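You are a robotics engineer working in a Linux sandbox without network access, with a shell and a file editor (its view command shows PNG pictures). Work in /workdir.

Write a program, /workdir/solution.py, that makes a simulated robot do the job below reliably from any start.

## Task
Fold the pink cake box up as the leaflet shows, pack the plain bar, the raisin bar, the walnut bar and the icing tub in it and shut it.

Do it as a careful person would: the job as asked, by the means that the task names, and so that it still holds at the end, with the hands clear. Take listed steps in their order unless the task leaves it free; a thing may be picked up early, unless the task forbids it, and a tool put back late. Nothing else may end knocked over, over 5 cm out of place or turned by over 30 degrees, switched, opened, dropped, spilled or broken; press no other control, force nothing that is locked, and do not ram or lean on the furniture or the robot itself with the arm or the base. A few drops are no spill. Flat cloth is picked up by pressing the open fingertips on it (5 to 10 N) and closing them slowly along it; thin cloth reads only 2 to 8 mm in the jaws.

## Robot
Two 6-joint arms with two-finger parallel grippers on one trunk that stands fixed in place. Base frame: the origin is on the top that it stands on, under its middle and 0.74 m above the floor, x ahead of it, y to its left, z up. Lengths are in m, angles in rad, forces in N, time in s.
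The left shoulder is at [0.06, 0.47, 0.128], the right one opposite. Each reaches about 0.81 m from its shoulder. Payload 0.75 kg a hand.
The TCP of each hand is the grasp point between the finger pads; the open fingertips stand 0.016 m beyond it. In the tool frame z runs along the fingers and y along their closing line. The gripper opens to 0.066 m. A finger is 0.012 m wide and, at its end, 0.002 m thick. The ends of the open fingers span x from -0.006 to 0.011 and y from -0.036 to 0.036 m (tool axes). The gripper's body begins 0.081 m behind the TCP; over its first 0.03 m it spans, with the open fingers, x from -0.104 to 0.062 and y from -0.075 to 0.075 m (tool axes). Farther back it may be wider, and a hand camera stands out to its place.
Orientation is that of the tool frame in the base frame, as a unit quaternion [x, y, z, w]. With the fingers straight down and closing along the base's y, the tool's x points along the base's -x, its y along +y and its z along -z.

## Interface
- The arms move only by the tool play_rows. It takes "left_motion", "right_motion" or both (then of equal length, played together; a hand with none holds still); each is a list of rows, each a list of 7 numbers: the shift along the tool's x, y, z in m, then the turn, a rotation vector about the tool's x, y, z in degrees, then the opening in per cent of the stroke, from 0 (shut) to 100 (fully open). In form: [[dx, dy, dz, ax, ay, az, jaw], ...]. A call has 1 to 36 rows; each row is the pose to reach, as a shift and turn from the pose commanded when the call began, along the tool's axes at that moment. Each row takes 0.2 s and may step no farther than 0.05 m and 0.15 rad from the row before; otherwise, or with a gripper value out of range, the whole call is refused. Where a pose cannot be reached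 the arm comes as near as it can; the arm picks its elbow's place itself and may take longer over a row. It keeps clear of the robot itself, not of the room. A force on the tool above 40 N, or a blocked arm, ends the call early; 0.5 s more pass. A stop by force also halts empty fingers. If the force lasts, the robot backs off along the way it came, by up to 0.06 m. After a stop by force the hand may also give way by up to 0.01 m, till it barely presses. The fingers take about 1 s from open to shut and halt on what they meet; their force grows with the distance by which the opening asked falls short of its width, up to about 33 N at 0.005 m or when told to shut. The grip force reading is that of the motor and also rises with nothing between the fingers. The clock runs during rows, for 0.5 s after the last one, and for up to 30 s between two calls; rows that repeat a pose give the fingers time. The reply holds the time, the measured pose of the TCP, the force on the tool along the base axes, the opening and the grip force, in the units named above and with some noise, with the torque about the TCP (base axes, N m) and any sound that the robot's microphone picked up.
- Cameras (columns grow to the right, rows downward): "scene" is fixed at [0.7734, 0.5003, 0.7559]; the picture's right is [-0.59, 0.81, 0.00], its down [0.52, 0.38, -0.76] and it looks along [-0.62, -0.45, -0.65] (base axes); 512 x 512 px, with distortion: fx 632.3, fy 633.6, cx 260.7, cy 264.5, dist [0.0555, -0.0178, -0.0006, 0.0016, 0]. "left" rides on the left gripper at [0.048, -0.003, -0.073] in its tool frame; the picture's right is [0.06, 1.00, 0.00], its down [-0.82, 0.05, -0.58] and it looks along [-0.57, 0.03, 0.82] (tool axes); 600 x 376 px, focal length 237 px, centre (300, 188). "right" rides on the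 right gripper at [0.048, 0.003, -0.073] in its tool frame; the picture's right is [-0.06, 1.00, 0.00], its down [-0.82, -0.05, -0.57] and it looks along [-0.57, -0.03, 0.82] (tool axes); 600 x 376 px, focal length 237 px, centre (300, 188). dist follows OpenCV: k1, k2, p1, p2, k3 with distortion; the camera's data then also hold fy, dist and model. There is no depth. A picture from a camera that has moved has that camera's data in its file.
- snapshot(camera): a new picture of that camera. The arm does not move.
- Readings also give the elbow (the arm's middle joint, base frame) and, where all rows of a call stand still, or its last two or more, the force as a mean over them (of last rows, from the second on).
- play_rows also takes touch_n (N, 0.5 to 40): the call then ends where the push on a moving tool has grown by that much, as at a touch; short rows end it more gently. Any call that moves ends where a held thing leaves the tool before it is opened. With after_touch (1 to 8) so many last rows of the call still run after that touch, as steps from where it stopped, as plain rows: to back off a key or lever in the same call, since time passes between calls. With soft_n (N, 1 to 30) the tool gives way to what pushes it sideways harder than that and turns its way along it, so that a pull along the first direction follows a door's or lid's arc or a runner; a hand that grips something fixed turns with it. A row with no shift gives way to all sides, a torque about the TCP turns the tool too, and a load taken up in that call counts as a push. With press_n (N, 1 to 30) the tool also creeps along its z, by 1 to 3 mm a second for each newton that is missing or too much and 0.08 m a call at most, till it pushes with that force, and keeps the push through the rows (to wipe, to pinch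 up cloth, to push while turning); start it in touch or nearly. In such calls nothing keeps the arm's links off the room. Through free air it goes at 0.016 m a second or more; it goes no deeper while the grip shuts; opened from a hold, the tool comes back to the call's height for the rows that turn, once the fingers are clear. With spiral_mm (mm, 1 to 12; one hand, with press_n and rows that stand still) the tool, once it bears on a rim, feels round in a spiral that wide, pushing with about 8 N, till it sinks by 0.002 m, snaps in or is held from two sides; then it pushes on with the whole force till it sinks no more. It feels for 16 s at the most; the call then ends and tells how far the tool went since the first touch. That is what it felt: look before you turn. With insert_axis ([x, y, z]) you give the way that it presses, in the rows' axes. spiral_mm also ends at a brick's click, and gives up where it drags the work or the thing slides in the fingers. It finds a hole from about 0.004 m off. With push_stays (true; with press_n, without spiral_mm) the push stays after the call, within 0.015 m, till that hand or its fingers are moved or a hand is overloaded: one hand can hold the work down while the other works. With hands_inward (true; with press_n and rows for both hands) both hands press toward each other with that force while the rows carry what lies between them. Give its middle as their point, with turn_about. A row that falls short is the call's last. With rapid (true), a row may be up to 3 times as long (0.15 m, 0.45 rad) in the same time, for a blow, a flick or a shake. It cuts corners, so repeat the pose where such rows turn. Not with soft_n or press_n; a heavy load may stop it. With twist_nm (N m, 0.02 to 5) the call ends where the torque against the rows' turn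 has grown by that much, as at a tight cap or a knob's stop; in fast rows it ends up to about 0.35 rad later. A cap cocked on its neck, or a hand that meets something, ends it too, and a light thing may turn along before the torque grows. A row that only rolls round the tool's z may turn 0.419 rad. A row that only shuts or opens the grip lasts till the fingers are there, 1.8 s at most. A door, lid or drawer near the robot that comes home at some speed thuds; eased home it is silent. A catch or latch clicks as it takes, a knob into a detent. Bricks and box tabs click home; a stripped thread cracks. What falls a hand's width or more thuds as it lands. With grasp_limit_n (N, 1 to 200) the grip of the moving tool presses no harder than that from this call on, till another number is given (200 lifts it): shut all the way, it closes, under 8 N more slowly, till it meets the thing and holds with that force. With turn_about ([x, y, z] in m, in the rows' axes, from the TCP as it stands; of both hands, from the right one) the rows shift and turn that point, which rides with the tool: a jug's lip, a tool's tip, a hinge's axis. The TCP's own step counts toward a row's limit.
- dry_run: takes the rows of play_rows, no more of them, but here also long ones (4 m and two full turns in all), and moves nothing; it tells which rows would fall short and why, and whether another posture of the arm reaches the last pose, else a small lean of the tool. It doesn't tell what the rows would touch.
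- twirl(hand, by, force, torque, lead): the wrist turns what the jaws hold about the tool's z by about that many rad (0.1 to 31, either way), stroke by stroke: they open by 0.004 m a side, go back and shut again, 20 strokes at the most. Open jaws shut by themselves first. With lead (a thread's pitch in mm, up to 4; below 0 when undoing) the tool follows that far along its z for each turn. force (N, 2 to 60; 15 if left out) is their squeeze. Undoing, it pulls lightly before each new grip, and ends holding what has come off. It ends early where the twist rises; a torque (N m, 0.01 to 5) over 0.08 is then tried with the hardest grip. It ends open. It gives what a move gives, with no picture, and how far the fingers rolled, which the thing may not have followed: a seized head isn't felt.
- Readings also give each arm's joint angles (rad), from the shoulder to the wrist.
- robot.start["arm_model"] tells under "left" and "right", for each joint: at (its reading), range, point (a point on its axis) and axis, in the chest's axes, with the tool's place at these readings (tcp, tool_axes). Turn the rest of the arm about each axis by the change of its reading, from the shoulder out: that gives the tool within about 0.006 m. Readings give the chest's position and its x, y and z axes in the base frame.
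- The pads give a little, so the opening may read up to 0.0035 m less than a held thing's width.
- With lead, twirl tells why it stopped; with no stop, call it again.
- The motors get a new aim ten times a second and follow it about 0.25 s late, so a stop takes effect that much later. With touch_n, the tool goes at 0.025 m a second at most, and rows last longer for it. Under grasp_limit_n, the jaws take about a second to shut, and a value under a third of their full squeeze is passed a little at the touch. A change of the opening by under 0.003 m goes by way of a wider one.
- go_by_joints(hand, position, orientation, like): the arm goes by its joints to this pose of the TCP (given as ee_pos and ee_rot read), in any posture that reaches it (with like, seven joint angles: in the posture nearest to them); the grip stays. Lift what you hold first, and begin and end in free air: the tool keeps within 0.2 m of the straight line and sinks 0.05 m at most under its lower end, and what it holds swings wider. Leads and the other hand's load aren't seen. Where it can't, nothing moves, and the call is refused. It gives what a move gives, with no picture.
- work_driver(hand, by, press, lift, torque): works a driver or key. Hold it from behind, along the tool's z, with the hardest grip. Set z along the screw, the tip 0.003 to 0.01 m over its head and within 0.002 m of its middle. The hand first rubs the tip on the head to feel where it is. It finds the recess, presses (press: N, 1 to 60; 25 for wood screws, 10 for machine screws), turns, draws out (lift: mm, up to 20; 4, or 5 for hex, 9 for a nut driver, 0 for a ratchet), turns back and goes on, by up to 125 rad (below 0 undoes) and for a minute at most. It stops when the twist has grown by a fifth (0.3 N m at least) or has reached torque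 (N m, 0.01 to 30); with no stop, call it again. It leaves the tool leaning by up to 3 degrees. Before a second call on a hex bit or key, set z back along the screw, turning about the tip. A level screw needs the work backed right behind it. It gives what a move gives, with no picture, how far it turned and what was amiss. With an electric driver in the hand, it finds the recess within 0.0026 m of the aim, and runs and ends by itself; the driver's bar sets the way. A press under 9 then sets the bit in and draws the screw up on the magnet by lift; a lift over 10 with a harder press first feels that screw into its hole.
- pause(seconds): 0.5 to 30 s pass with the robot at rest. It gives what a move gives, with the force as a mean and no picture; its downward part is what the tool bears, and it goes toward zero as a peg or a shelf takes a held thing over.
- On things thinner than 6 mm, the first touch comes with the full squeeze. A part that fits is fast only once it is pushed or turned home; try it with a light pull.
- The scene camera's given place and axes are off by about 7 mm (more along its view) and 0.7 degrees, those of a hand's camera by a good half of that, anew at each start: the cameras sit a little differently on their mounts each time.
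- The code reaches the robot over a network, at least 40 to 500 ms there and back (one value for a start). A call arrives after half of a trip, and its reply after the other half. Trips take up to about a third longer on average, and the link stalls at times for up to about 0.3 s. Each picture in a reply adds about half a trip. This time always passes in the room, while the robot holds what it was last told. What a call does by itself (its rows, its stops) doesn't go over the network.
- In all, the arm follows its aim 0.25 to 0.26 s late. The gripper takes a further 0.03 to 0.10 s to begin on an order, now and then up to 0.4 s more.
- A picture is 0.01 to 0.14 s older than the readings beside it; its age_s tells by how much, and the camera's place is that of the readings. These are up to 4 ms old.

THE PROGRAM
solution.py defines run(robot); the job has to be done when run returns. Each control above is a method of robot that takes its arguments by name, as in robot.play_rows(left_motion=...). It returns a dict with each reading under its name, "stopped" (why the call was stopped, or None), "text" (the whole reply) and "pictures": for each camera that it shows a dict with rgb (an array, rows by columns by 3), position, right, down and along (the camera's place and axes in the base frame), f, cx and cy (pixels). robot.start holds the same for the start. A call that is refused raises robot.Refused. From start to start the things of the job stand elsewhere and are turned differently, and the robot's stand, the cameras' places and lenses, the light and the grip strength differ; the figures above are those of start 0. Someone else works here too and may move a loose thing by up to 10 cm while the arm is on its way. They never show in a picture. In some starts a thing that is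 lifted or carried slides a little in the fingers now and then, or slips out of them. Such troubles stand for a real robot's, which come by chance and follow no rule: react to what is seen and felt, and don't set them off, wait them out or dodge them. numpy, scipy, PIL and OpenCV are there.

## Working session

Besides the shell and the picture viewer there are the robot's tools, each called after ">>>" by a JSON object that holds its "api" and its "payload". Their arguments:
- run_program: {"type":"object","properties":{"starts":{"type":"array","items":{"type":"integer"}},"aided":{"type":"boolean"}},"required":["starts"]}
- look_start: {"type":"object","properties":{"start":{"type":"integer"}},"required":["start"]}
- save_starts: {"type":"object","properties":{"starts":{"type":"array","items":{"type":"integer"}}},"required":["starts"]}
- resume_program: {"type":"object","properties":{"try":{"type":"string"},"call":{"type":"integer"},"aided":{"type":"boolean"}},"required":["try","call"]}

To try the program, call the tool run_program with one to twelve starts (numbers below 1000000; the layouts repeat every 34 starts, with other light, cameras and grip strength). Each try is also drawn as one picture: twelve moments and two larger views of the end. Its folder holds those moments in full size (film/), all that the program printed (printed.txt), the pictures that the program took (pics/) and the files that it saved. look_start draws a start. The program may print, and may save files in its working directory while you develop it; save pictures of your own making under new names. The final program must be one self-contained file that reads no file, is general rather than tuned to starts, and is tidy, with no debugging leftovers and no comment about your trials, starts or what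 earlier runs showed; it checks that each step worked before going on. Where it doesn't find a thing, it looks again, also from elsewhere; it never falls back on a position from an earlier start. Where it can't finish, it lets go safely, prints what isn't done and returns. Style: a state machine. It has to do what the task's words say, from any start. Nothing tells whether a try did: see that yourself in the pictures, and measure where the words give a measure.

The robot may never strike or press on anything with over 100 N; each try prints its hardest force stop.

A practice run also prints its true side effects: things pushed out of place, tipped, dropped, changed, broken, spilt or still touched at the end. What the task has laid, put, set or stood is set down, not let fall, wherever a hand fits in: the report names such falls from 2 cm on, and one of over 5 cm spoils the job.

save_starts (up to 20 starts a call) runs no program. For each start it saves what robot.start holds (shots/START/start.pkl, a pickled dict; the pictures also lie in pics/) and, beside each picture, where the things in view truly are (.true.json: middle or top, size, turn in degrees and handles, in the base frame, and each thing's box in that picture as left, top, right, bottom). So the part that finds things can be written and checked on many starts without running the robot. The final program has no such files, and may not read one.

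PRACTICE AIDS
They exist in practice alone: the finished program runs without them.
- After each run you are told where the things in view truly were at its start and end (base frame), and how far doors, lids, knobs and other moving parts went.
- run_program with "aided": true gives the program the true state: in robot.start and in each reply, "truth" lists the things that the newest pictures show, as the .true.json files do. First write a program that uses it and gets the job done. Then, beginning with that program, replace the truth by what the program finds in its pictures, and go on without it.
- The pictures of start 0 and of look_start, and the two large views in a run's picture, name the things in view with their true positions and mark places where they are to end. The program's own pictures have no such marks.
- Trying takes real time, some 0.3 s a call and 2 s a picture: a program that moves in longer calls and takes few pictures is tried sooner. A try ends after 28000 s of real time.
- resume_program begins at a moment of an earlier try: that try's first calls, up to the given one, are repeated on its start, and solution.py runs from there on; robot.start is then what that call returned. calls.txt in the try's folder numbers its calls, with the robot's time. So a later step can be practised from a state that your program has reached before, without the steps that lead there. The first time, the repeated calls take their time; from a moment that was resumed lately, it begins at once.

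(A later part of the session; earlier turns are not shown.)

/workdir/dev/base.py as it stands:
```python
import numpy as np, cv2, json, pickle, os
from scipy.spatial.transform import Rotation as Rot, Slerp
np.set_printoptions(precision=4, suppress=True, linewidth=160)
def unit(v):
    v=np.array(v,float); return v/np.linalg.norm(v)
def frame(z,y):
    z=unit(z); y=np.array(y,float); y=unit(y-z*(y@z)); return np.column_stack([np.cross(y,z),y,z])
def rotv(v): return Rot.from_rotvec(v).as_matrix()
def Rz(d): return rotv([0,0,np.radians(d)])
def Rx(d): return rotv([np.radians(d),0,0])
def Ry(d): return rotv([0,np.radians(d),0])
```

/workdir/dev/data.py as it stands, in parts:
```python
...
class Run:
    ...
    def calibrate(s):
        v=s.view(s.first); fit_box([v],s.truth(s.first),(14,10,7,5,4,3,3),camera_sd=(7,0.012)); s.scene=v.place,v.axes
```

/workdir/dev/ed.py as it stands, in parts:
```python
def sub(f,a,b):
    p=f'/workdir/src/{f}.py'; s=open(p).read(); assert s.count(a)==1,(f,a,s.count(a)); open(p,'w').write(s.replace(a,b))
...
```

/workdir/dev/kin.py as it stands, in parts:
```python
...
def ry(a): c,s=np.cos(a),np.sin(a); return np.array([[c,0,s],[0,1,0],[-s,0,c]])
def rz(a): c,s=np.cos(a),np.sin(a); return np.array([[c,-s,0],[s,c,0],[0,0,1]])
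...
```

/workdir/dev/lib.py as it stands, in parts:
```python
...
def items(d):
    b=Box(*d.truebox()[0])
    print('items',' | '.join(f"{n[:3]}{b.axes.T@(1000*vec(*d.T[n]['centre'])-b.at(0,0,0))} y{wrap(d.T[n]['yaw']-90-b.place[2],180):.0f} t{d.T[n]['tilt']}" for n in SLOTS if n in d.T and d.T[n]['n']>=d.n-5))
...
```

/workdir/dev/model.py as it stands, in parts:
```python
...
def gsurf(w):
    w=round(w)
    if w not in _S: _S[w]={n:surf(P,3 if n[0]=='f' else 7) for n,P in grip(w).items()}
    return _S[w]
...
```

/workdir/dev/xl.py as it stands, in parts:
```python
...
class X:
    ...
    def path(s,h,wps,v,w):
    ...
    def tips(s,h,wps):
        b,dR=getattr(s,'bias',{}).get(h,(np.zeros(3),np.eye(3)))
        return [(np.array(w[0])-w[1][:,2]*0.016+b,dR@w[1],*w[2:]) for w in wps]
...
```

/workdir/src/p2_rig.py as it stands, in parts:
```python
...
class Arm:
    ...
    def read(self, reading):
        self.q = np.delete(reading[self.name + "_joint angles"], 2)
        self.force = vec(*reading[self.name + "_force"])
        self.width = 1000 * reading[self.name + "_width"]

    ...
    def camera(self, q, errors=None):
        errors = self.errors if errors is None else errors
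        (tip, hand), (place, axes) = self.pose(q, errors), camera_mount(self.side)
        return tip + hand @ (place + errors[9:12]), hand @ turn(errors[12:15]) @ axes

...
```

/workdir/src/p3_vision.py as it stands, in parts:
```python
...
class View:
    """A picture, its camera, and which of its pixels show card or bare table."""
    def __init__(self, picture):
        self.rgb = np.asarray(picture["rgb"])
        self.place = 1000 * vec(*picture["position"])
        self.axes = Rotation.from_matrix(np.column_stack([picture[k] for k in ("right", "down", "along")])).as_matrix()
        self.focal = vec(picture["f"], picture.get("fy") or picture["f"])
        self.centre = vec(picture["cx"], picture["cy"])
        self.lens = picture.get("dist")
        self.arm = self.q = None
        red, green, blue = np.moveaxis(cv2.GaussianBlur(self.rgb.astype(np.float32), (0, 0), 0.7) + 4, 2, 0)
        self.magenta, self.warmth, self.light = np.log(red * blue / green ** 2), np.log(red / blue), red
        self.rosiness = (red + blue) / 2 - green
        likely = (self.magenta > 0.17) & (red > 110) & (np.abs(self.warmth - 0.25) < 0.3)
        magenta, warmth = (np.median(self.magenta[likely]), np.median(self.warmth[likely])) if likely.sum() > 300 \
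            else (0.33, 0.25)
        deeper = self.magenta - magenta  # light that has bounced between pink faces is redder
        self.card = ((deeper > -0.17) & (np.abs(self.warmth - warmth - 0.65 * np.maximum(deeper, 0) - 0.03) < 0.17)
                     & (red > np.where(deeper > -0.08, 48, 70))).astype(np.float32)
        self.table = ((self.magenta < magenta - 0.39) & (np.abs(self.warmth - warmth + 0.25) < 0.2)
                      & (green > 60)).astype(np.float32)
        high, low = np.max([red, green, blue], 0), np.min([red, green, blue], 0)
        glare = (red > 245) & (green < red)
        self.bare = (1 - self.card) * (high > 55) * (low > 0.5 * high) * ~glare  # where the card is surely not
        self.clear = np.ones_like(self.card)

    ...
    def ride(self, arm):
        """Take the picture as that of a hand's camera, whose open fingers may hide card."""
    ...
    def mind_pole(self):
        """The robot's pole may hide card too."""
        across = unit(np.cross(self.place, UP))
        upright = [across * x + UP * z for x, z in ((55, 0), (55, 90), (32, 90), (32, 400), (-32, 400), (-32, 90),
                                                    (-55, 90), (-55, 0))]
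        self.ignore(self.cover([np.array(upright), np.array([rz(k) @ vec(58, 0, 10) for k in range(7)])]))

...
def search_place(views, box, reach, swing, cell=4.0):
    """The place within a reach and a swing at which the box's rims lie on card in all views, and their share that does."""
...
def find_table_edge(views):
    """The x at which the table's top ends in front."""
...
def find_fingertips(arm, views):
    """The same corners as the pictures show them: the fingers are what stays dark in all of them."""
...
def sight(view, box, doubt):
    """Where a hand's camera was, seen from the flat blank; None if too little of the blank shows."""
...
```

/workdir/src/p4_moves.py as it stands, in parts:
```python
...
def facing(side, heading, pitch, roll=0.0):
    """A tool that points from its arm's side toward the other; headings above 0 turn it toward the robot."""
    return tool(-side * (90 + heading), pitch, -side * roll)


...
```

View /workdir/v/a.png

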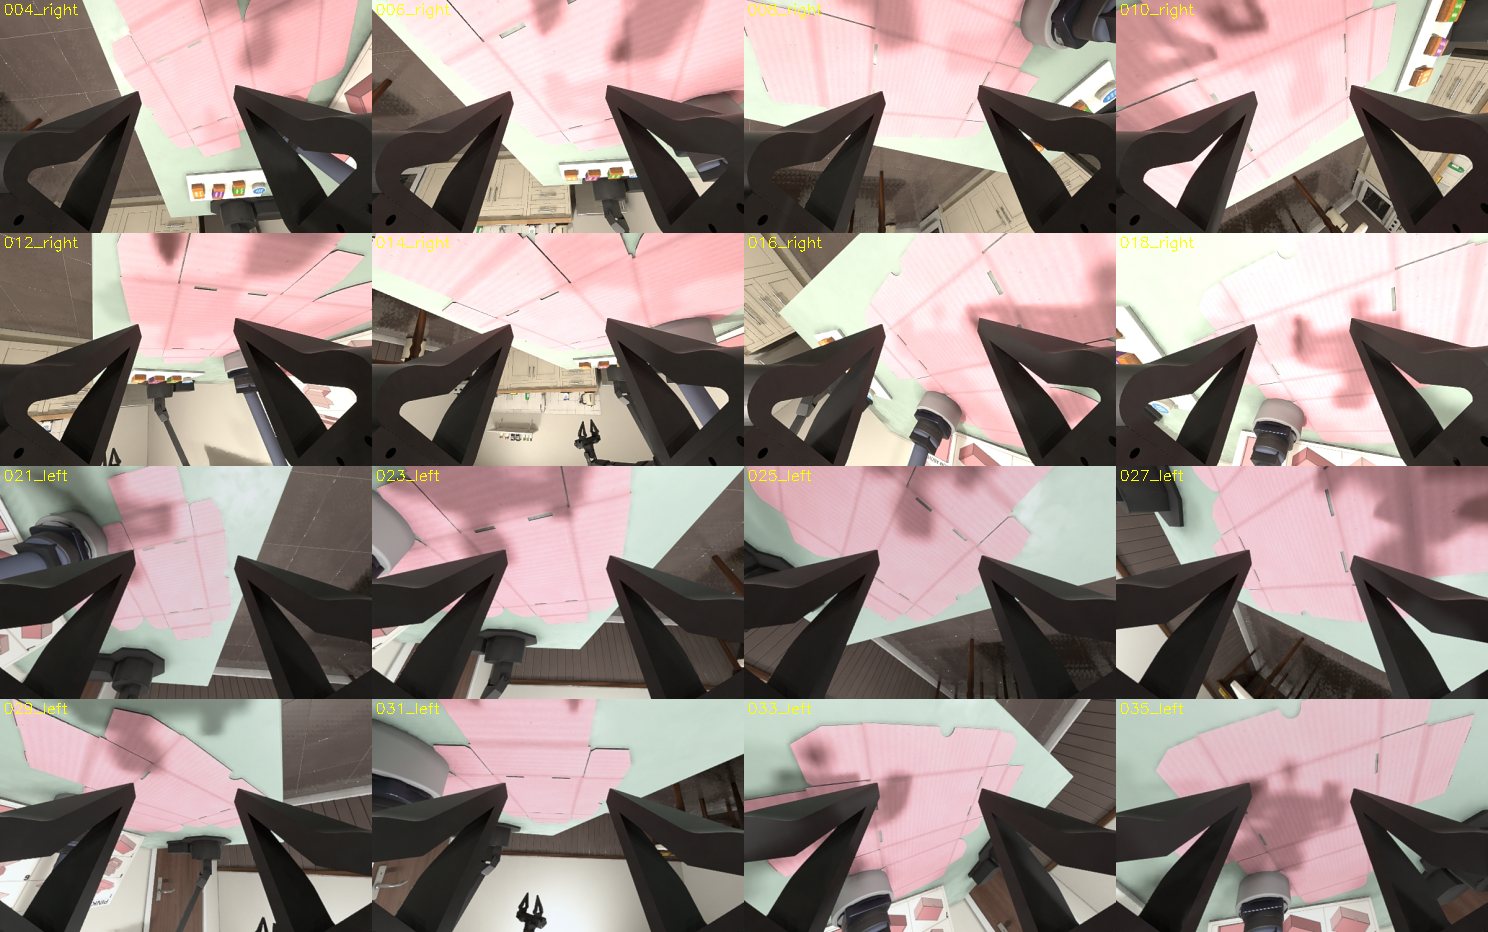

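```bash
cd /workdir; export OMP_NUM_THREADS=1 OPENBLAS_NUM_THREADS=1; cat dev/data.py; cat > dev/t_mask.py <<'E'
import sys; sys.path.insert(0,'/workdir/dev')
from lib import *
ims=[]
for f in sys.argv[1:]:
    rgb=cv2.imread(f)[...,::-1]
    v=View(dict(rgb=rgb,position=(0,0,0),right=(1,0,0),down=(0,1,0),along=(0,0,1),f=237,cx=300,cy=188))
    im=np.zeros_like(rgb); im[v.bare>0]=(90,90,90); im[v.table>0]=(0,160,0); im[v.card>0]=(200,120,255)
    ims.append(cv2.resize(im,(372,233),interpolation=cv2.INTER_AREA))
while len(ims)%4: ims.append(ims[0]*0)
cv2.imwrite('/workdir/v/a.png',np.vstack([np.hstack(ims[i:i+4]) for i in range(0,len(ims),4)]))
E
python dev/t_mask.py runs/046_start5/0{04,06,08,10,12,14,16,18}_right.png
python - <<'E'
import cv2,numpy as np
for f,pts in (('008',[(300,100),(300,200),(300,235),(100,215),(100,190),(200,30)]),('018',[(200,100),(120,80),(60,50),(150,130),(300,180),(450,100),(250,60),(100,150)]),('006',[(200,100),(160,130),(120,120),(300,230),(300,258)])):
    im=cv2.GaussianBlur(cv2.imread(f'/workdir/runs/046_start5/{f}_right.png'),(0,0),1.5)[...,::-1]
    print(f,[(p,tuple(int(x) for x in im[p[1],p[0]])) for p in pts])
E
```

```text
"""offline views from logged runs"""
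from lib import *
import re
class Run:
    def __init__(s,name):
        s.name=name; s.dir=f'/workdir/runs/{name}'; s.L={e[0]:e for e in pickle.load(open(s.dir+'/log.pkl','rb'))}; s.scene=None
        s.steps=[(m[1],int(m[3])) for m in (re.match(r'== (.*) (\d) t=\d+ \[(\d+)\]',l) for l in open(s.dir+'/out.txt')) if m]
        s.snaps=[n for n,e in s.L.items() if e[1]=='snapshot']
        s.first=next(n for n in s.snaps if n>20 and 'scene' in s.L[n][3])
    def view(s,n):
        e=s.L[n]; (c,p),=e[3].items(); v=View(dict(p,rgb=cv2.imread(f'{s.dir}/{n:03d}_{c}.png')[...,::-1])); v.name=c; v.n=n
        if c=='scene':
            if s.scene: v.place,v.axes=s.scene
            v.mind_pole(); return v
        side=LEFT if c=='left' else RIGHT; r=next(s.L[k][2] for k in range(n,0,-1) if c+'_joint angles' in s.L[k][2])
        arm=Arm(side,r); arm.errors=e[5][side]; v.ride(arm); v.mind_pole(); return v
    def truth(s,n): return Box(*s.L[n][4][0],s.L[n][4][1])
    def fresh(s,n): return {TN[k] for k,t in s.L[n][6].items() if k in TN and t['n']>=n-5}
    def watch(s,n): return [s.view(k) for k in [k for k in s.snaps if k<=n][-3:]]
    def calibrate(s):
        v=s.view(s.first); fit_box([v],s.truth(s.first),(14,10,7,5,4,3,3),camera_sd=(7,0.012)); s.scene=v.place,v.axes
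008 [((300, 100), (255, 229, 231)), ((300, 200), (254, 233, 233)), ((300, 235), (244, 254, 233)), ((100, 215), (62, 50, 47)), ((100, 190), (184, 184, 174)), ((200, 30), (248, 181, 182))]
018 [((200, 100), (254, 248, 248)), ((120, 80), (255, 255, 243)), ((60, 50), (250, 255, 239)), ((150, 130), (254, 251, 252)), ((300, 180), (197, 134, 134)), ((450, 100), (218, 204, 197)), ((250, 60), (255, 254, 253)), ((100, 150), (252, 255, 241))]
006 [((200, 100), (255, 235, 235)), ((160, 130), (255, 243, 244)), ((120, 120), (252, 255, 240)), ((300, 230), (254, 242, 243)), ((300, 258), (239, 252, 227))]
```

View /workdir/v/a.png

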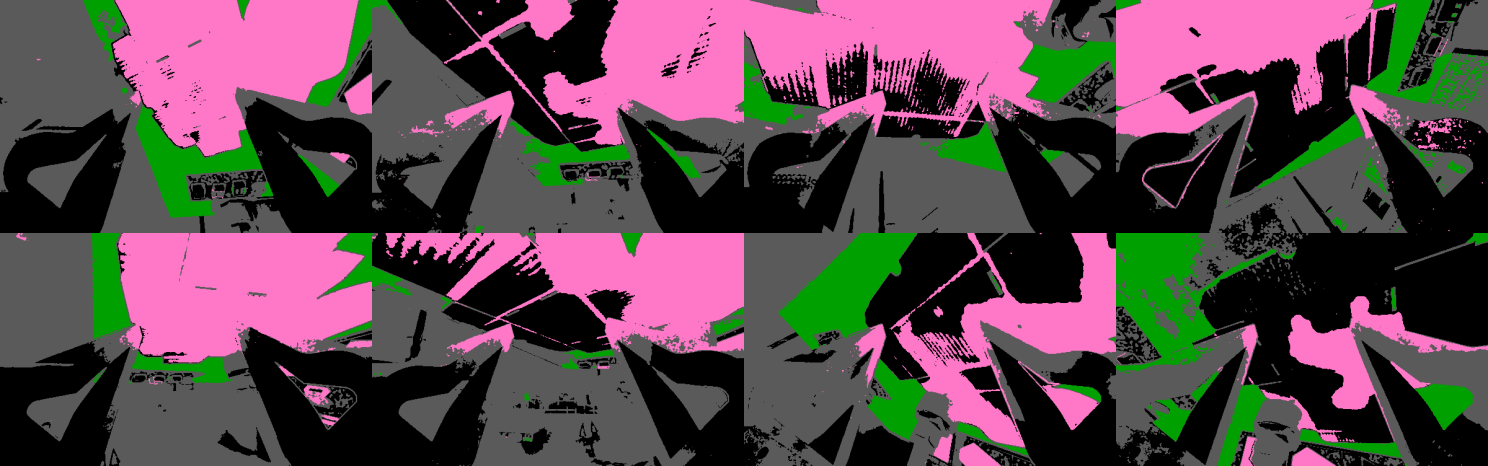

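```bash
cd /workdir; export OMP_NUM_THREADS=1 OPENBLAS_NUM_THREADS=1; cp -r src /tmp/src_046; cat dev/ed.py; cat > dev/t_survey.py <<'E'
import sys; sys.path.insert(0,'/workdir/dev')
from data import *
import types
for name in sys.argv[1:]:
    R=Run(name); snaps=[n for n in R.snaps if n<=37]
    def raw(n):
        e=R.L[n]; (c,p),=e[3].items(); return c,View(dict(p,rgb=cv2.imread(f'{R.dir}/{n:03d}_{c}.png')[...,::-1]))
    c,v=raw(snaps[0]); v.mind_pole(); box,share=search_place([v],Box(220,-80,0),200,56)
    r0=R.L[1][2]; rig=types.SimpleNamespace(arms={s:Arm(s,r0) for s in SIDES}); S=[]; tips={}; sup=[]; allv=[]
    for side in SIDES:
        arm=rig.arms[side]; views=[]
        for n in snaps:
            if arm.name not in R.L[n][3]: continue
            arm.read(R.L[n-1][2]); c,v=raw(n); v.ride(arm); v.mind_pole(); views.append(v)
            seen=sight(v,box,1.0 if sum(s[0] is arm for s in S)<3 else .5); sup.append('x' if seen else '.')
            if seen: S.append(seen); box,_=calibrate(rig,box,S,tips)
        rays=find_fingertips(arm,views); allv+=views
        if rays is not None: tips[arm]=rays
    box,miss=calibrate(rig,box,S,tips)
    for v in allv: v.place,v.axes=v.arm.camera(v.q)
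    print(name,f'{share:.2f}',''.join(sup),len(tips),miss,box.place-(R.L[snaps[0]][4][0] if R.L[snaps[0]][4] else 0),find_table_edge(allv))
E
python - <<'E'
import sys; sys.path.insert(0,'/workdir/dev')
from ed import *
sub('p3_vision','''        self.card = ((deeper > -0.17) & (np.abs(self.warmth - warmth - 0.65 * np.maximum(deeper, 0) - 0.03) < 0.17)
                     & (red > np.where(deeper > -0.08, 48, 70))).astype(np.float32)
        self.table = ((self.magenta < magenta - 0.39) & (np.abs(self.warmth - warmth + 0.25) < 0.2)
                      & (green > 60)).astype(np.float32)
''','''        card = ((deeper > -0.17) & (np.abs(self.warmth - warmth - 0.65 * np.maximum(deeper, 0) - 0.03) < 0.17)
                & (red > np.where(deeper > -0.08, 48, 70)))
        table = (self.magenta < magenta - 0.39) & (np.abs(self.warmth - warmth + 0.25) < 0.2) & (green > 60)
        blueness = (magenta - warmth) / 4  # half the card's own: in too much light, all colours pale
        card |= (red > 248) & (red > green + 6) & (np.abs(np.log(blue / green) - blueness) < abs(blueness) + 0.025)
        table |= (green > 240) & (green >= red) & (self.rosiness < -5) & (blue > 0.85 * green)
        self.card, self.table = card.astype(np.float32), table.astype(np.float32)
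''')
E
python dev/t_mask.py runs/046_start5/0{04,06,08,10,12,14,16,18}_right.png shots/{1,4,9,12,17,22,27,31}/pics/000_scene.png; time python dev/t_survey.py 046_start5 046_start0 046_start14
```

```text
def sub(f,a,b):
    p=f'/workdir/src/{f}.py'; s=open(p).read(); assert s.count(a)==1,(f,a,s.count(a)); open(p,'w').write(s.replace(a,b))
def between(f,a,z,b):
    p=f'/workdir/src/{f}.py'; s=open(p).read(); assert s.count(a)==1,(f,a,s.count(a)); i=s.index(a); k=s.index(z,i+1) if z else len(s); open(p,'w').write(s[:i]+b+s[k:])
046_start5 0.98 xxxxxxxxxxxxxxxx 2 [0.7 1.2 1.4 0.8 1.4 1.  1.3 0.8 1.7 1.1 1.4 0.7 2.3 2.7 1.2 0.9] [-5.4  0.  -0.2] 343.5
046_start0 0.81 xxxxxxxxxxxxxxxx 2 [1.7 1.8 2.1 1.4 3.  1.3 1.4 1.2 1.1 1.  0.6 1.7 1.6 2.  1.2 1.4] [-1.   2.6  0. ] 351.5
046_start14 0.79 xxxxxxxxxxxxxxxx 2 [1.5 1.1 0.8 0.8 2.4 1.5 0.8 2.2 2.1 0.8 1.3 2.2 2.9 4.4 1.3 1.6] [-4.4 -0.9  0.4] 349.5
real	0m45.740s
user	0m45.450s
sys	0m0.272s
```

View /workdir/v/a.png

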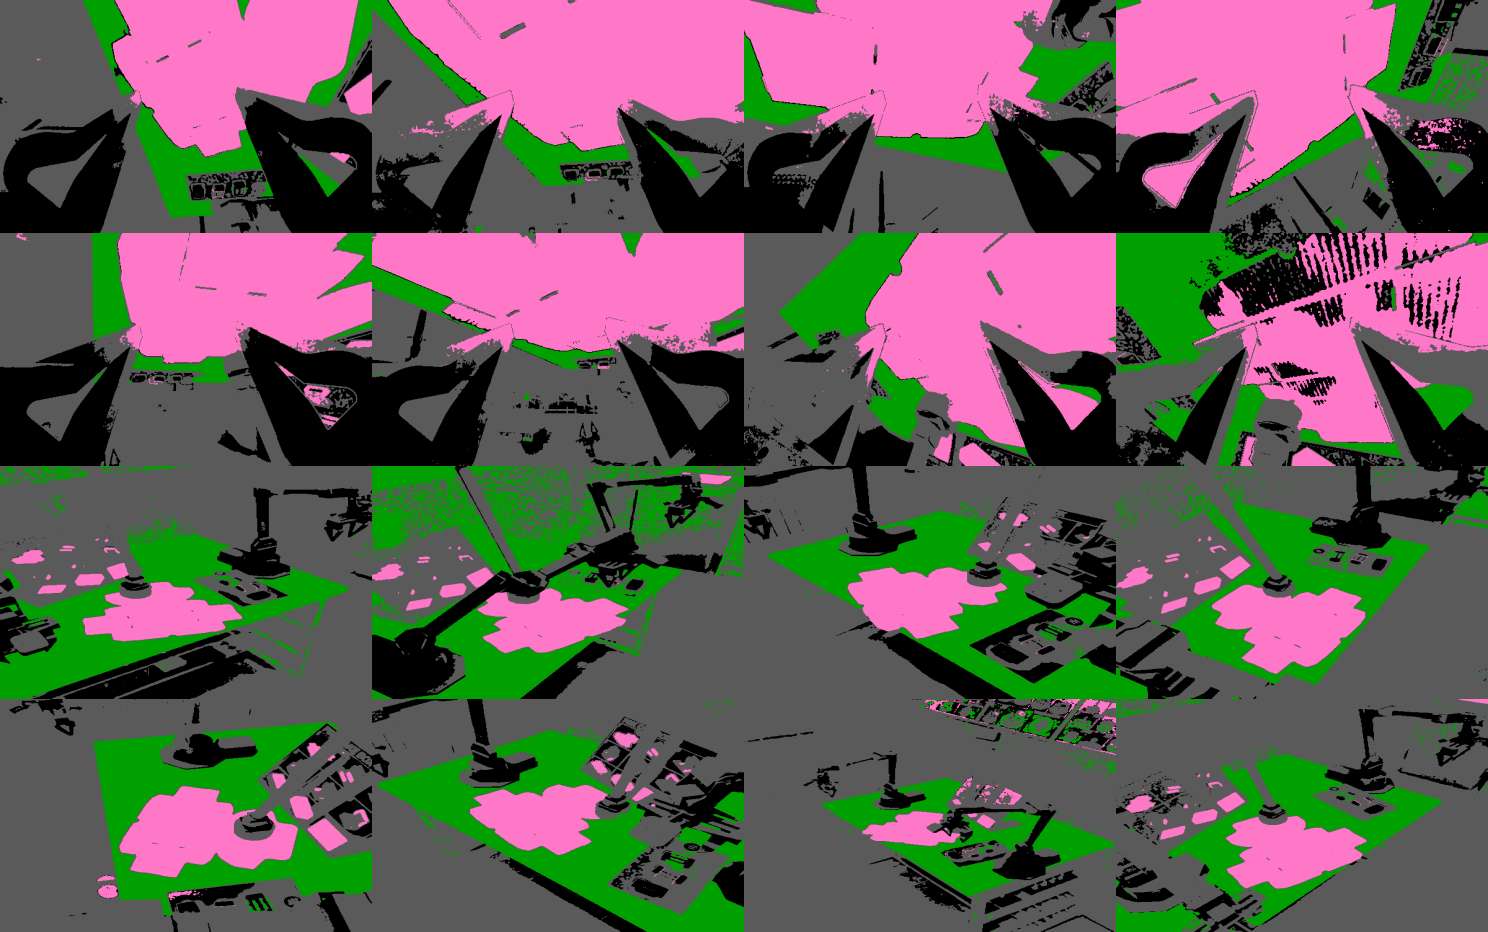

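```bash
cd /workdir; export OMP_NUM_THREADS=1 OPENBLAS_NUM_THREADS=1; sed -n 1,107p dev/model.py
```

```text
"""offline geometry: blank, grippers, clearances, drawing (mm in the box frame unless said)"""
from base import *
from kin import *
from scipy.spatial import ConvexHull,cKDTree
def mir(P): return [(x,-y) for x,y in P][::-1]
ear=[(63,93.5),(115.5,93.5),(113.5,125),(100.5,150),(66,150),(63,147)]
bear=[(-x-.5,y) if x>70 else (-x,y) for x,y in ear][::-1]
wing=[(-119.5,88),(-124.5,101),(-137.5,115),(-155,127.5),(-171,136),(-215,136),(-231.5,88)]
PAN={ # name: parent, pivot, axis, outline
 'floor':(None,None,None,[(-61,-96),(61,-96),(61,96),(-61,96)]),
 'fwall':('floor',(61,0),(0,-1),[(61,-93.5),(117,-93.5),(117,93.5),(61,93.5)]),
 'bwall':('floor',(-61,0),(0,1),[(-118,-93.5),(-61,-93.5),(-61,93.5),(-118,93.5)]),
 'lid':('bwall',(-118,0),(0,1),[(-238,-88),(-118,-88),(-118,88),(-238,88)]),
 'tuck':('lid',(-238,0),(0,1),[(-289,-70),(-285,-79.5),(-276,-83.5),(-238,-83.5),(-238,83.5),(-276,83.5),(-285,79.5),(-289,70)])}
for n,s in(('R',1),('L',-1)):
    f=(lambda P:P) if s>0 else mir
    PAN[n+'fear']=('fwall',(0,s*93.5),(s,0),f(ear)); PAN[n+'bear']=('bwall',(0,s*93.5),(s,0),f(bear))
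    PAN[n+'wing']=('lid',(0,s*88),(s,0),f(wing))
    PAN[n+'out']=('floor',(0,s*96),(s,0),f([(-61,96),(61,96),(61,153),(-61,153)]))
    PAN[n+'top']=(n+'out',(0,s*153),(s,0),f([(-59,153),(59,153),(59,157.7),(-59,157.7)]))
    PAN[n+'in']=(n+'top',(0,s*157.7),(s,0),f([(-57.5,157.7),(57.5,157.7),(55.5,213),(-55.5,213)]))
def poses(A):
    T={}
    for n,(par,pv,ax,P) in PAN.items():
        if par is None: T[n]=(np.eye(3),np.array([0,0,1.])); continue
        R0,t0=T[par]; Q=rotv(np.array([*ax,0.])*np.radians(A.get(n,0))); pv=np.array([*pv,0.])
        T[n]=(R0@Q,t0+R0@(pv-Q@pv))
    return T
def panels(A):
    T=poses(A); return {n:np.array([(*p,0.) for p in PAN[n][3]])@T[n][0].T+T[n][1] for n in PAN}
def boxp(x,y,z): return np.array([(a,b,c) for a in x for b in y for c in z],float)
def grip(w):
    """convex parts in the tool frame, origin at the fingertips"""
    P={}
    for n,s in(('f+',1),('f-',-1)):
        pts=[]
        for z,x0,x1,y0,y1 in((0,-4,7,0,1.5),(-20,-9.5,12.5,0.5,10),(-45,-16,19,2,19),(-72,-24,30,3,25),(-97,-18,22,3,24)):
            pts+=[(x,s*(w/2+y),z) for x in(x0,x1) for y in(y0,y1)]
        P[n]=np.array(pts,float)
    P['rail']=boxp((-24,26),(-75,75),(-128,-95))
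    P['cam']=boxp((26,62),(-12,12),(-113,-92))
    P['d405']=boxp((-115,-60),(-23,23),(-160,-106))
    P['mount']=boxp((-60,-20),(-15,15),(-150,-110))
    P['motor']=boxp((-32,32),(-30,30),(-235,-128))
    return P
def surf(P,step=4):
    h=ConvexHull(P); out=[P]
    for t in h.simplices:
        a,b,c=P[t]; n=int(max(np.linalg.norm(b-a),np.linalg.norm(c-a),np.linalg.norm(c-b))/step)+1
        u,v=np.meshgrid(np.arange(n+1)/n,np.arange(n+1)/n); m=u+v<=1
        out.append(a+u[m][:,None]*(b-a)+v[m][:,None]*(c-a))
    Q=np.vstack(out); return Q[np.unique(np.round(Q/(step*.7)),axis=0,return_index=True)[1]] if 0 else np.vstack([P,Q[np.unique(np.round(Q/(step*.7)),axis=0,return_index=True)[1]]])
_S={}
def gsurf(w):
    w=round(w)
    if w not in _S: _S[w]={n:surf(P,3 if n[0]=='f' else 7) for n,P in grip(w).items()}
    return _S[w]
def armparts(h,tip,R,w,c,B,dense=True):
    """tip (mm) and R in the box frame; c (m), B: box pose. -> parts in the box frame, joints"""
    G={n:P@R.T+tip for n,P in (gsurf(w) if dense else grip(w)).items()}
    Rw=B@R; q=ik(h,c+B@tip/1000-Rw[:,2]*.016,Rw)
    if q is not None:
        _,_,e,wr,Rf,_=fk(h,q,True); e=B.T@(e-c)*1000; Rf=B.T@Rf
        P=boxp((0,315),(-28,28),(-22,22)); G['fore']=(surf(P,10) if dense else P)@Rf.T+e
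    return G,q
def pansurf(A,names=None):
    out={}
    for n,P in panels(A).items():
        if names and n not in names: continue
        nn=unit(np.cross(P[1]-P[0],P[2]-P[0])); out[n]=surf(np.vstack([P+nn*.8,P-nn*.8]),3)
    return out
def gaps(G,H,lim=15):
    out={}
    for b,Q in H.items():
        t=cKDTree(Q)
        for a,P in G.items():
            d=t.query(P,distance_upper_bound=lim)[0].min()
            if d<lim: out[a+'/'+b]=round(d)
    return out
def polegap(G,c,B):
    P=np.vstack(list(G.values()))@B.T/1000+c; r=np.hypot(P[:,0],P[:,1])
    return round(1000*float(np.min(r-np.where(P[:,2]<0.1,0.05,0.018))))
def draw(A,hands,view,c=None,B=None,size=420,sc=1.0,mid=(0,0,60)):
    """view: (azimuth, elevation) of the eye in degrees"""
    az,el=np.radians(view); d=-np.array([np.cos(az)*np.cos(el),np.sin(az)*np.cos(el),np.sin(el)])
    r=unit(np.cross(d,[0,0,1.])) if abs(view[1])<89.9 else np.array([-np.sin(az),np.cos(az),0]); M=np.array([r,np.cross(d,r),d])
    im=np.full((size,size,3),235,np.uint8); Z=np.full((size,size),1e9)
    yy,xx=np.mgrid[:size,:size]
    def face(P,col):
        Q=(P-mid)@M.T*sc+[size/2,size/2,0]; n=np.cross(Q[1]-Q[0],Q[2]-Q[0]); ln=np.linalg.norm(n)
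        m=np.zeros((size,size),np.uint8); pts=np.round(Q[:,:2]*8).astype(np.int32)
        if ln<1e-9: return
        if abs(n[2])/ln<0.03: cv2.polylines(im,[pts],True,[int(v*.6) for v in col],2,8,3); return
        cv2.fillPoly(m,[pts],1,8,3)
        if len(P)>3: cv2.polylines(m,[pts],True,2,1,8,3)
        k=m>0; z=Q[0,2]-(n[0]*(xx[k]-Q[0,0])+n[1]*(yy[k]-Q[0,1]))/n[2]; z=np.clip(z,Q[:,2].min(),Q[:,2].max()); ok=z<Z[k]
        iy,ix=yy[k][ok],xx[k][ok]; Z[iy,ix]=z[ok]
        sh=0.55+0.45*abs(n@unit([.3,.5,.8]))/ln
        im[iy,ix]=(np.array(col)*sh)[None]*np.where(m[iy,ix]==2,.5,1)[:,None]
    for n,P in (A.items() if isinstance(next(iter(A.values()),0),np.ndarray) else panels(A).items()): face(P,(190,170,255))
    for G,col in zip(hands,((230,140,80),(80,190,80),(60,160,230))):
        for n,P in G.items():
            for t in ConvexHull(P).simplices: face(P[t],col)
    return im
def tool(yaw,pitch,roll=0):
    """fingers point along heading yaw, pitch degrees below level; roll 0: jaws close level, active camera below"""
    return Rz(yaw)@Ry(pitch)@TOOL@Rz(roll)
```

>>> {"api": "save_starts", "payload": {"starts": [200,201,202,203,204,205,206,207,208,209,210,211,212,213,214,215,216,217,218,219]}}

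```text
shots/200: start.pkl, pics/000_scene.true.json, pics/000_right.true.json, pics/000_left.true.json
shots/201: start.pkl, pics/000_scene.true.json, pics/000_right.true.json, pics/000_left.true.json
shots/202: start.pkl, pics/000_scene.true.json, pics/000_right.true.json, pics/000_left.true.json
shots/203: start.pkl, pics/000_scene.true.json, pics/000_right.true.json, pics/000_left.true.json
shots/204: start.pkl, pics/000_scene.true.json, pics/000_right.true.json, pics/000_left.true.json
shots/205: start.pkl, pics/000_scene.true.json, pics/000_right.true.json, pics/000_left.true.json
shots/206: start.pkl, pics/000_scene.true.json, pics/000_right.true.json, pics/000_left.true.json
shots/207: start.pkl, pics/000_scene.true.json, pics/000_right.true.json, pics/000_left.true.json
shots/208: start.pkl, pics/000_scene.true.json, pics/000_right.true.json, pics/000_left.true.json
shots/209: start.pkl, pics/000_scene.true.json, pics/000_right.true.json, pics/000_left.true.json
shots/210: start.pkl, pics/000_scene.true.json, pics/000_right.true.json, pics/000_left.true.json
shots/211: start.pkl, pics/000_scene.true.json, pics/000_right.true.json, pics/000_left.true.json
shots/212: start.pkl, pics/000_scene.true.json, pics/000_right.true.json, pics/000_left.true.json
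shots/213: start.pkl, pics/000_scene.true.json, pics/000_right.true.json, pics/000_left.true.json
shots/214: start.pkl, pics/000_scene.true.json, pics/000_right.true.json, pics/000_left.true.json
shots/215: start.pkl, pics/000_scene.true.json, pics/000_right.true.json, pics/000_left.true.json
shots/216: start.pkl, pics/000_scene.true.json, pics/000_right.true.json, pics/000_left.true.json
shots/217: start.pkl, pics/000_scene.true.json, pics/000_right.true.json, pics/000_left.true.json
shots/218: start.pkl, pics/000_scene.true.json, pics/000_right.true.json, pics/000_left.true.json
shots/219: start.pkl, pics/000_scene.true.json, pics/000_right.true.json, pics/000_left.true.json
```

```bash
cd /workdir; export OMP_NUM_THREADS=1 OPENBLAS_NUM_THREADS=1; cat > dev/t_under.py <<'E'
import sys; sys.path.insert(0,'/workdir/dev')
import model as M
from lib import *
def lowest(X,Y,z,att,w=66):
    hand=facing(RIGHT,*att); tip=vec(X,-Y,z); tip=tip-hand[:,1]*np.sign(hand[:,1]@vec(0,0,-1))*w/2
    return {n:P@hand.T+tip for n,P in M.gsurf(w).items()},tip
from matplotlib.path import Path
PAN={n:Path(np.array(M.PAN[n][3])) for n in('lid','Lwing','Lbear','bwall')}
def clear(X,Y,z,att,tilt,yaw=25):
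    G,tip=lowest(X,Y,z,att); out=[]
    # card plane: z = -(dx-52)*tan ; dx in base x from box centre
    for n,P in G.items():
        if n[0]!='f' and n!='rail': continue
        B=P@rz(np.radians(yaw)).T-(52,0,0); L=B@ry(np.radians(tilt)); L=(L+(52,0,0))@rz(np.radians(yaw))
        for k,path in PAN.items():
            m=path.contains_points(L[:,:2])
            if m.any(): out.append(f"{n}/{k[1:3]}:{L[m,2].min():.0f}..{L[m,2].max():.0f}" if 0 else f"{n}/{k[:3]}:{(L[m,2].max() if L[:,2][np.argmax(P@facing(RIGHT,*att)[:,2])]<0 else L[m,2].min()):.0f}")
    return ' '.join(out),min(P[:,2].min() for P in G.values())
if __name__=='__main__':
  for X,Y,z,att in((-126,80,10.5,(8,30,-58)),(-133,76,10.5,(8,30,-58)),(-133,76,8,(8,30,-58)),(-133,76,8,(8,26,-45)),(-133,76,8,(0,26,-45)),(-133,76,8,(15,26,-45))):
    print(X,Y,z,att,lowest(X,Y,z,att)[1])
    for tilt in(15,19,23): print('  ',tilt,*clear(X,Y,z,att,tilt))
E
python dev/t_under.py
```

```text
Traceback (most recent call last):
  File "/workdir/dev/t_under.py", line 7, in <module>
    from matplotlib.path import Path
ModuleNotFoundError: No module named 'matplotlib'
```

```bash
cd /workdir; export OMP_NUM_THREADS=1 OPENBLAS_NUM_THREADS=1; cat > dev/t_under.py <<'E'
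import sys; sys.path.insert(0,'/workdir/dev')
import model as M
from lib import *
def lowest(X,Y,z,att,w=66):
    hand=facing(RIGHT,*att); tip=vec(X,-Y,z); s=np.sign(hand[:,1]@vec(0,0,-1)); tip=tip-hand[:,1]*s*w/2
    G=M.gsurf(w); lo,up=('f+','f-') if s>0 else ('f-','f+')
    return {'low':G[lo]@hand.T+tip,'up':G[up]@hand.T+tip,'rest':np.vstack([P for n,P in G.items() if n[0]!='f'])@hand.T+tip},tip
def inside(poly,P):
    c=np.array(poly,np.float32); return np.array([cv2.pointPolygonTest(c,(float(x),float(y)),False)>=0 for x,y in P])
def clear(X,Y,z,att,tilt,yaw=25):
    G,tip=lowest(X,Y,z,att); out=[]
    for n in('low','up'):
        B=G[n]@rz(np.radians(yaw)).T-(52,0,0); L=B@ry(np.radians(tilt)); L=(L+(52,0,0))@rz(np.radians(yaw))
        for k in('lid','Lwing','Lbear','bwall'):
            m=inside(M.PAN[k][3],L[:,:2])
            if m.any(): out.append(f"{n}/{k}:{(-L[m,2].max() if n=='low' else L[m,2].min()):.0f}")
    return ' '.join(out),f"table {min(P[:,2].min() for P in G.values()):.0f}"
if __name__=='__main__':
  for X,Y,z,att in((-126,80,10.5,(8,30,-58)),(-133,76,10.5,(8,30,-58)),(-133,76,8,(8,30,-58)),(-133,76,8,(8,28,-50)),(-133,76,8,(-5,28,-58)),(-133,76,8,(20,28,-58))):
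    print(X,Y,z,att,lowest(X,Y,z,att)[1])
    for tilt in(15,19,23): print('  ',tilt,*clear(X,Y,z,att,tilt))
E
python dev/t_under.py
```

```text
-126 80 10.5 (8, 30, -58) [-110.6  -63.7   34.7]
   15 low/lid:18 low/Lwing:-8 low/Lbear:-15 low/bwall:18 up/lid:51 up/Lwing:69 up/Lbear:59 up/bwall:25 table 6
   19 low/lid:27 low/Lwing:1 low/Lbear:-8 low/bwall:26 up/lid:35 up/Lwing:61 up/Lbear:55 up/bwall:16 table 6
   23 low/lid:37 low/Lwing:10 low/Lbear:-3 low/bwall:36 up/lid:22 up/Lwing:53 up/Lbear:50 up/bwall:7 table 6
-133 76 10.5 (8, 30, -58) [-117.6  -59.7   34.7]
   15 low/lid:15 low/Lwing:-16 low/Lbear:-8 up/lid:31 up/Lwing:68 up/Lbear:60 up/bwall:23 table 6
   19 low/lid:26 low/Lwing:-7 low/Lbear:-2 up/lid:17 up/Lwing:61 up/Lbear:54 up/bwall:14 table 6
   23 low/lid:37 low/Lwing:3 low/Lbear:4 low/bwall:37 up/lid:7 up/Lwing:52 up/Lbear:50 up/bwall:4 table 6
-133 76 8 (8, 30, -58) [-117.6  -59.7   32.2]
   15 low/lid:18 low/Lwing:-13 low/Lbear:-7 up/lid:30 up/Lwing:66 up/Lbear:57 up/bwall:20 table 4
   19 low/lid:29 low/Lwing:-4 low/Lbear:0 up/lid:16 up/Lwing:57 up/Lbear:52 up/bwall:11 table 4
   23 low/lid:39 low/Lwing:5 low/Lbear:5 low/bwall:39 up/lid:6 up/Lwing:49 up/Lbear:46 up/bwall:2 table 4
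-133 76 8 (8, 28, -50) [-113.6  -61.3   30.3]
   15 low/lid:17 low/Lwing:-12 low/Lbear:3 up/lid:56 up/Lwing:67 up/Lbear:47 up/bwall:18 table 3
   19 low/lid:28 low/Lwing:-4 low/Lbear:7 up/lid:38 up/Lwing:57 up/Lbear:42 up/bwall:10 table 3
   23 low/lid:39 low/Lwing:5 low/Lbear:12 low/bwall:41 up/lid:25 up/Lwing:49 up/Lbear:37 up/bwall:1 table 3
-133 76 8 (-5, 28, -58) [-114.4  -64.4   32.7]
   15 low/lid:19 low/Lwing:-14 up/lid:38 up/Lwing:56 up/Lbear:48 up/bwall:24 table 4
   19 low/lid:29 low/Lwing:-4 up/lid:28 up/Lwing:47 up/Lbear:41 up/bwall:15 table 4
   23 low/lid:40 low/Lwing:6 up/lid:16 up/Lwing:38 up/Lbear:35 up/bwall:7 table 4
-133 76 8 (20, 28, -58) [-121.1  -57.7   32.7]
   15 low/lid:19 low/Lwing:-3 low/Lbear:-22 low/bwall:19 up/lid:21 up/Lwing:69 up/Lbear:65 up/bwall:19 table 4
   19 low/lid:29 low/Lwing:6 low/Lbear:-16 low/bwall:28 up/lid:10 up/Lwing:63 up/Lbear:61 up/bwall:9 table 4
   23 low/lid:39 low/Lwing:15 low/Lbear:-11 low/bwall:37 up/lid:0 up/Lwing:56 up/Lbear:56 up/bwall:-1 table 4
```

```bash
cd /workdir; export OMP_NUM_THREADS=1 OPENBLAS_NUM_THREADS=1; cat > /tmp/t.py <<'E'
import sys; sys.path.insert(0,'/workdir/dev')
from t_under import *
for X,Y,z,att in((-132,78,9,(12,28,-50)),(-131,78,9,(14,28,-46)),(-132,78,9,(16,28,-42)),(-131,78,9,(10,28,-50))):
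    print(X,Y,z,att,lowest(X,Y,z,att)[1])
    for tilt in(16,19,22): print('  ',tilt,*clear(X,Y,z,att,tilt))
E
python /tmp/t.py; cat dev/dry.py dev/t_dry.py dev/t_dry2.py
```

```text
-132 78 9 (12, 28, -50) [-113.7  -62.    31.3]
   16 low/lid:20 low/Lwing:-7 low/Lbear:-5 up/lid:56 up/Lwing:67 up/Lbear:49 up/bwall:16 table 4
   19 low/lid:28 low/Lwing:0 low/Lbear:-1 low/bwall:31 up/lid:41 up/Lwing:59 up/Lbear:45 up/bwall:10 table 4
   22 low/lid:37 low/Lwing:7 low/Lbear:4 low/bwall:38 up/lid:30 up/Lwing:53 up/Lbear:41 up/bwall:4 table 4
-131 78 9 (14, 28, -46) [-111.5  -61.6   30. ]
   16 low/lid:20 low/Lwing:-7 low/Lbear:-8 low/bwall:25 up/Lbear:46 up/bwall:14 table 4
   19 low/lid:27 low/Lwing:-0 low/Lbear:-3 low/bwall:32 up/Lbear:43 up/bwall:8 table 4
   22 low/lid:36 low/Lwing:7 low/Lbear:2 low/bwall:37 up/lid:48 up/Lwing:59 up/Lbear:40 up/bwall:2 table 4
-132 78 9 (16, 28, -42) [-111.3  -61.3   28.5]
   16 low/lid:19 low/Lwing:-8 low/Lbear:-7 up/Lbear:43 up/bwall:11 table 4
   19 low/lid:26 low/Lwing:-1 low/Lbear:-4 low/bwall:32 up/Lbear:39 up/bwall:5 table 4
   22 low/lid:34 low/Lwing:5 low/Lbear:0 low/bwall:38 up/Lbear:37 up/bwall:-1 table 4
-131 78 9 (10, 28, -50) [-112.2  -62.6   31.3]
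   16 low/lid:20 low/Lwing:-8 low/Lbear:-4 up/lid:59 up/Lwing:66 up/Lbear:48 up/bwall:17 table 4
   19 low/lid:27 low/Lwing:-1 low/Lbear:0 low/bwall:32 up/lid:44 up/Lwing:60 up/Lbear:43 up/bwall:11 table 4
   22 low/lid:36 low/Lwing:6 low/Lbear:5 low/bwall:37 up/lid:33 up/Lwing:52 up/Lbear:40 up/bwall:4 table 4
"""kinematic dry runs with clearances"""
from lib import *
from scipy.spatial import cKDTree,ConvexHull
import model
def cloud(arm,q,jaw):
    ax,pl,tip,H=chain(arm.side,q); G={n:P@H.T+tip for n,P in model.gsurf(round(jaw/3)*3).items()}
    u=unit(pl[3]-pl[2]); F=np.column_stack([u,ax[4],np.cross(u,ax[4])]); G['fore']=FORE@F.T+pl[2]
    return G
FORE=model.surf(model.boxp((0,315),(-28,28),(-22,22)),12)
FLAT={n:model.surf(np.vstack([P-UP+s*.9*UP for s in(1,-1)]),3) for n,P in Box(0,0,0).outlines().items()}
def pancloud(box):
    return {sn(n):FLAT[n]@a.T+t for n,(a,t) in box.frames().items()}
class DryRig(Rig):
    held=2
    def __init__(s,job,edge=365):
        st={}
        for n in('left','right'): st.update({n+'_joint angles':[.2,-.45,0,1.75,0,1.7,0],n+'_force':[0,0,0],n+'_width':.066})
        s.arms={k:Arm(k,st) for k in SIDES}; s.job=job; s.edge=edge; s.scene_pose=None; s.reply={'stopped':None}; s.worst={}; s.calls=0; s.panels=True; s.quiet=False
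    def note(s,k,v):
        if v<s.worst.get(k,(1e9,))[0]: s.worst[k]=(v,s.calls)
    def play(s,rows,free=True,**o):
        s.calls+=1; n=max(map(len,rows.values()))
        pc={k:cKDTree(v) for k,v in pancloud(s.job.box).items()} if s.panels else {}
        low={sn(k):P[:,2].max()<3 for k,P in s.job.box.outlines().items()}
        for k in range(n):
            for a,own in rows.items():
                q,jaw=own[min(k,len(own)-1)]; t0,H0=forward(a.side,a.q); t1,H1=forward(a.side,q)
                s.note('step',50-np.linalg.norm(t1-t0)); s.note('dq',60-np.degrees(abs(q-a.q).max()))
                a.q=a.aim=a.told=q; a.jaw=jaw; a.width=jaw or s.held
                m=np.minimum(q-JOINT_RANGE[:,0],JOINT_RANGE[:,1]-q); s.note(f'{a.name[0]}.q{m.argmin()}',np.degrees(m.min())); s.note(a.name[0]+'.sing',abs(np.degrees(q[4])))
            if k%2 and k<n-1: continue
            C={a:cloud(a,a.q,a.jaw) for a in s.arms.values()}; A,B=C.values(); t=cKDTree(np.vstack(list(B.values())))
            for nm,P in A.items(): s.note('hands.'+nm,t.query(P,distance_upper_bound=60)[0].min())
            for a in rows:
                for nm,P in C[a].items():
                    tag=a.name[0]+'.'+nm
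                    if nm[0]!='f' or nm=='fore' : s.note(tag+'/table',np.where(P[:,0]>s.edge,np.hypot(P[:,0]-s.edge,np.maximum(P[:,2],0)),P[:,2]).min())
                    s.note(tag+'/pole',(np.hypot(P[:,0],P[:,1])-np.where(P[:,2]<100,50,20)).min())
                    if nm!='fore':
                        sh=vec(60,470*a.side,128); u=rz(-a.side*a.q[0])@ry(a.q[1])@UP; t_=np.clip((P-sh)@u,0,300)
                        s.note(a.name[0]+'.SELF',min(np.linalg.norm(P-sh-t_[:,None]*u,axis=1).min(),np.hypot(np.hypot(P[:,0]-60,P[:,1]-sh[1]),np.maximum(P[:,2]-128,0)).min())-110)
                    s.note(tag+'/items',np.hypot(np.maximum(150-P[:,1],0),np.maximum(P[:,2]-np.where(P[:,1]>185,31,10),0)).min())
                    if nm[0]!='f' or nm=='fore' or free:
                        for pn,t in pc.items():
                            if (P.min(0)>t.maxes+20).any() or (P.max(0)<t.mins-20).any(): continue
                            if nm[0]=='f' and nm!='fore' and low[pn]: continue
                            s.note(tag+'/'+pn,t.query(P,distance_upper_bound=20)[0].min())
    def settle(s,*a,**k): pass
    def press(s,rows,force): return s.play(rows,False)
    def swing(s,arm,goal,jaw=None): s.play({arm:arm.sweep(goal,jaw)})
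    def pin(s,arm,force): pass
    def pause(s,t): pass
    def look(s,arm=None): return None
    def report(s,tag,lim=12):
        print(tag,' '.join(f'{k}={v[0]:.0f}@{v[1]}' for k,v in s.worst.items() if v[0]<(lim if not k.startswith(('hands','step')) else 25 if k[0]=='h' else 3))); s.worst={}
    def draw(s,name,views=((0,25),(-90,10),(0,90)),sc=1.0):
        b=s.job.box; o=b.at(0,0,0); G=[{n:(P@chain(a.side,a.q)[3].T+chain(a.side,a.q)[2]-o)@b.axes for n,P in model.grip(a.jaw).items()} for a in s.arms.values()]
        A={n:(P-o)@b.axes for n,P in b.outlines().items()}
        im=np.hstack([model.draw(A,G,v,sc=sc,size=400,mid=(-20,0,70)) for v in views])
        if name: cv2.imwrite(f'/workdir/v/{name}.png',im)
        return im
class DrySpy:
    def __init__(s,j): s.j=j; s.n=0
    def tr(s,*a): pass
    def st(s,*a): pass
    def sync(s): pass
    def mark(s,tag=''): s.j.rig.report(tag)
class DryJob(Job):
    qs=False
    def glance(s): pass
    def seek(s,n): return s.thing
    def spot(s,n,t): return t,0
    def note(s,tag,A=None,*more):
        if isinstance(A,dict): s.box=s.box.bent(A)
        s.rig.report(tag+' '+' '.join(a.name[0]+str(np.degrees(a.q[3:]).round().astype(int).tolist()) for a in s.arms.values() if s.qs and a.pose()[0][2]<200))
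        if tag in s.show: s.ims.append(s.rig.draw(None))
def dry(edge=352,angles=None,place=WORKING_PLACE,show=()):
    j=DryJob.__new__(DryJob); j.rig=DryRig(j,edge); j.arms=j.rig.arms; j.packed={}; j.rig.holder=None; j.box=Box(*(place+(edge,0,0)),angles); j.edge=edge; j.show=show; j.ims=[]
    return j
def save(j): cv2.imwrite('/workdir/v/a.png',np.vstack(j.ims))
from dry import *
DryRig.holder=None
for edge in (305,352):
    print('EDGE',edge)
    j=dry(edge,None,LIFTING_PLACE)
    def do(f,*a): f(*a); j.note(f.__name__.upper())
    do(j.back_wall,0)
    do(j.drag,WORKING_PLACE+(edge,0,0))
    j.box=j.box.bent({(w+' ear',k):88 for w in('back','front') for k in SIDES}|{'front':90,('outer',-1):51,('top',-1):36,('inner',-1):70})
    do(j.side_wall,-1)
    j.box=j.box.bent({'front':78,('outer',-1):51,('top',-1):36,('inner',-1):70})
    do(j.side_wall,-1)
for k in range(34):
    f=glob.glob(f'/workdir/shots/{k}/pics/*scene.true.json')[0]; t=json.load(open(f)); t=t if isinstance(t,list) else t.get('things',t)
    b=[x for x in t if x['name']=='pink cake box'][0]; p=vec(b['centre'][0]*1000,b['centre'][1]*1000,wrap(b['yaw']-90,180))
    for edge in (305,352):
        j=dry(edge); j.box=Box(*p); j.rig.panels=False; j.drag(LIFTING_PLACE+(edge,0,0)); w={a:round(v[0]) for a,v in j.rig.worst.items() if v[0]<(25 if 'pole' in a or 'hands' in a else 8) and a!='step'}
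        if w: print(k,edge,w)
from dry import *
for edge in (300,360):
    print('EDGE',edge)
    tray={'back':86,'front':90,'lid':-32}|rolled_angles(1)|rolled_angles(-1)
    for pl,A in ((vec(130,-150,-33),{}),(vec(250,-30,39),{}),(vec(130,-30,39),{}),(LIFTING_PLACE+(edge,0,0),{'back':83,'lid':-40}),(REGRIPPING_PLACE+(edge,0,0),{'back':60,'lid':-4}),(WORKING_PLACE+(edge,0,-10),tray),(PACKING_PLACE,tray),(PACKING_PLACE+(-57,10,-15),tray|{'lid':15,'tuck':46})):
        j=dry(edge,A); j.box=Box(*pl,A); j.park(); j.rig.worst={}; j.watch(); j.note('watch'+str(pl))
    j=dry(edge,tray); j.box=Box(*PACKING_PLACE,tray|{('wing',1):91,('wing',-1):91}); j.park()
    for x,y in LOOKOUTS:
        j.rig.swing(j.arms[LEFT],j.viewpoint(LEFT,vec(x,y,20),tool(-90,90),300),STROKE); j.note(f'look{x},{y}')
    for name,p,h in (('plain bar',(270,320,10),-80),('raisin bar',(180,218,10),-100),('walnut bar',(110,320,10),-90),(TUB,(35,320,10),-90)):
      for again in (0,1,2)[:3 if name==TUB else 1]:
        j.park(); j.rig.swing(j.arms[LEFT],j.viewpoint(LEFT,vec(150,270,20),tool(-90,90),300),STROKE)
        j.thing=Thing(vec(*p),h,1); j.rig.held=46 if name==TUB else 39; j.pack(name,again); j.watch(); j.note('packed '+name)
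```

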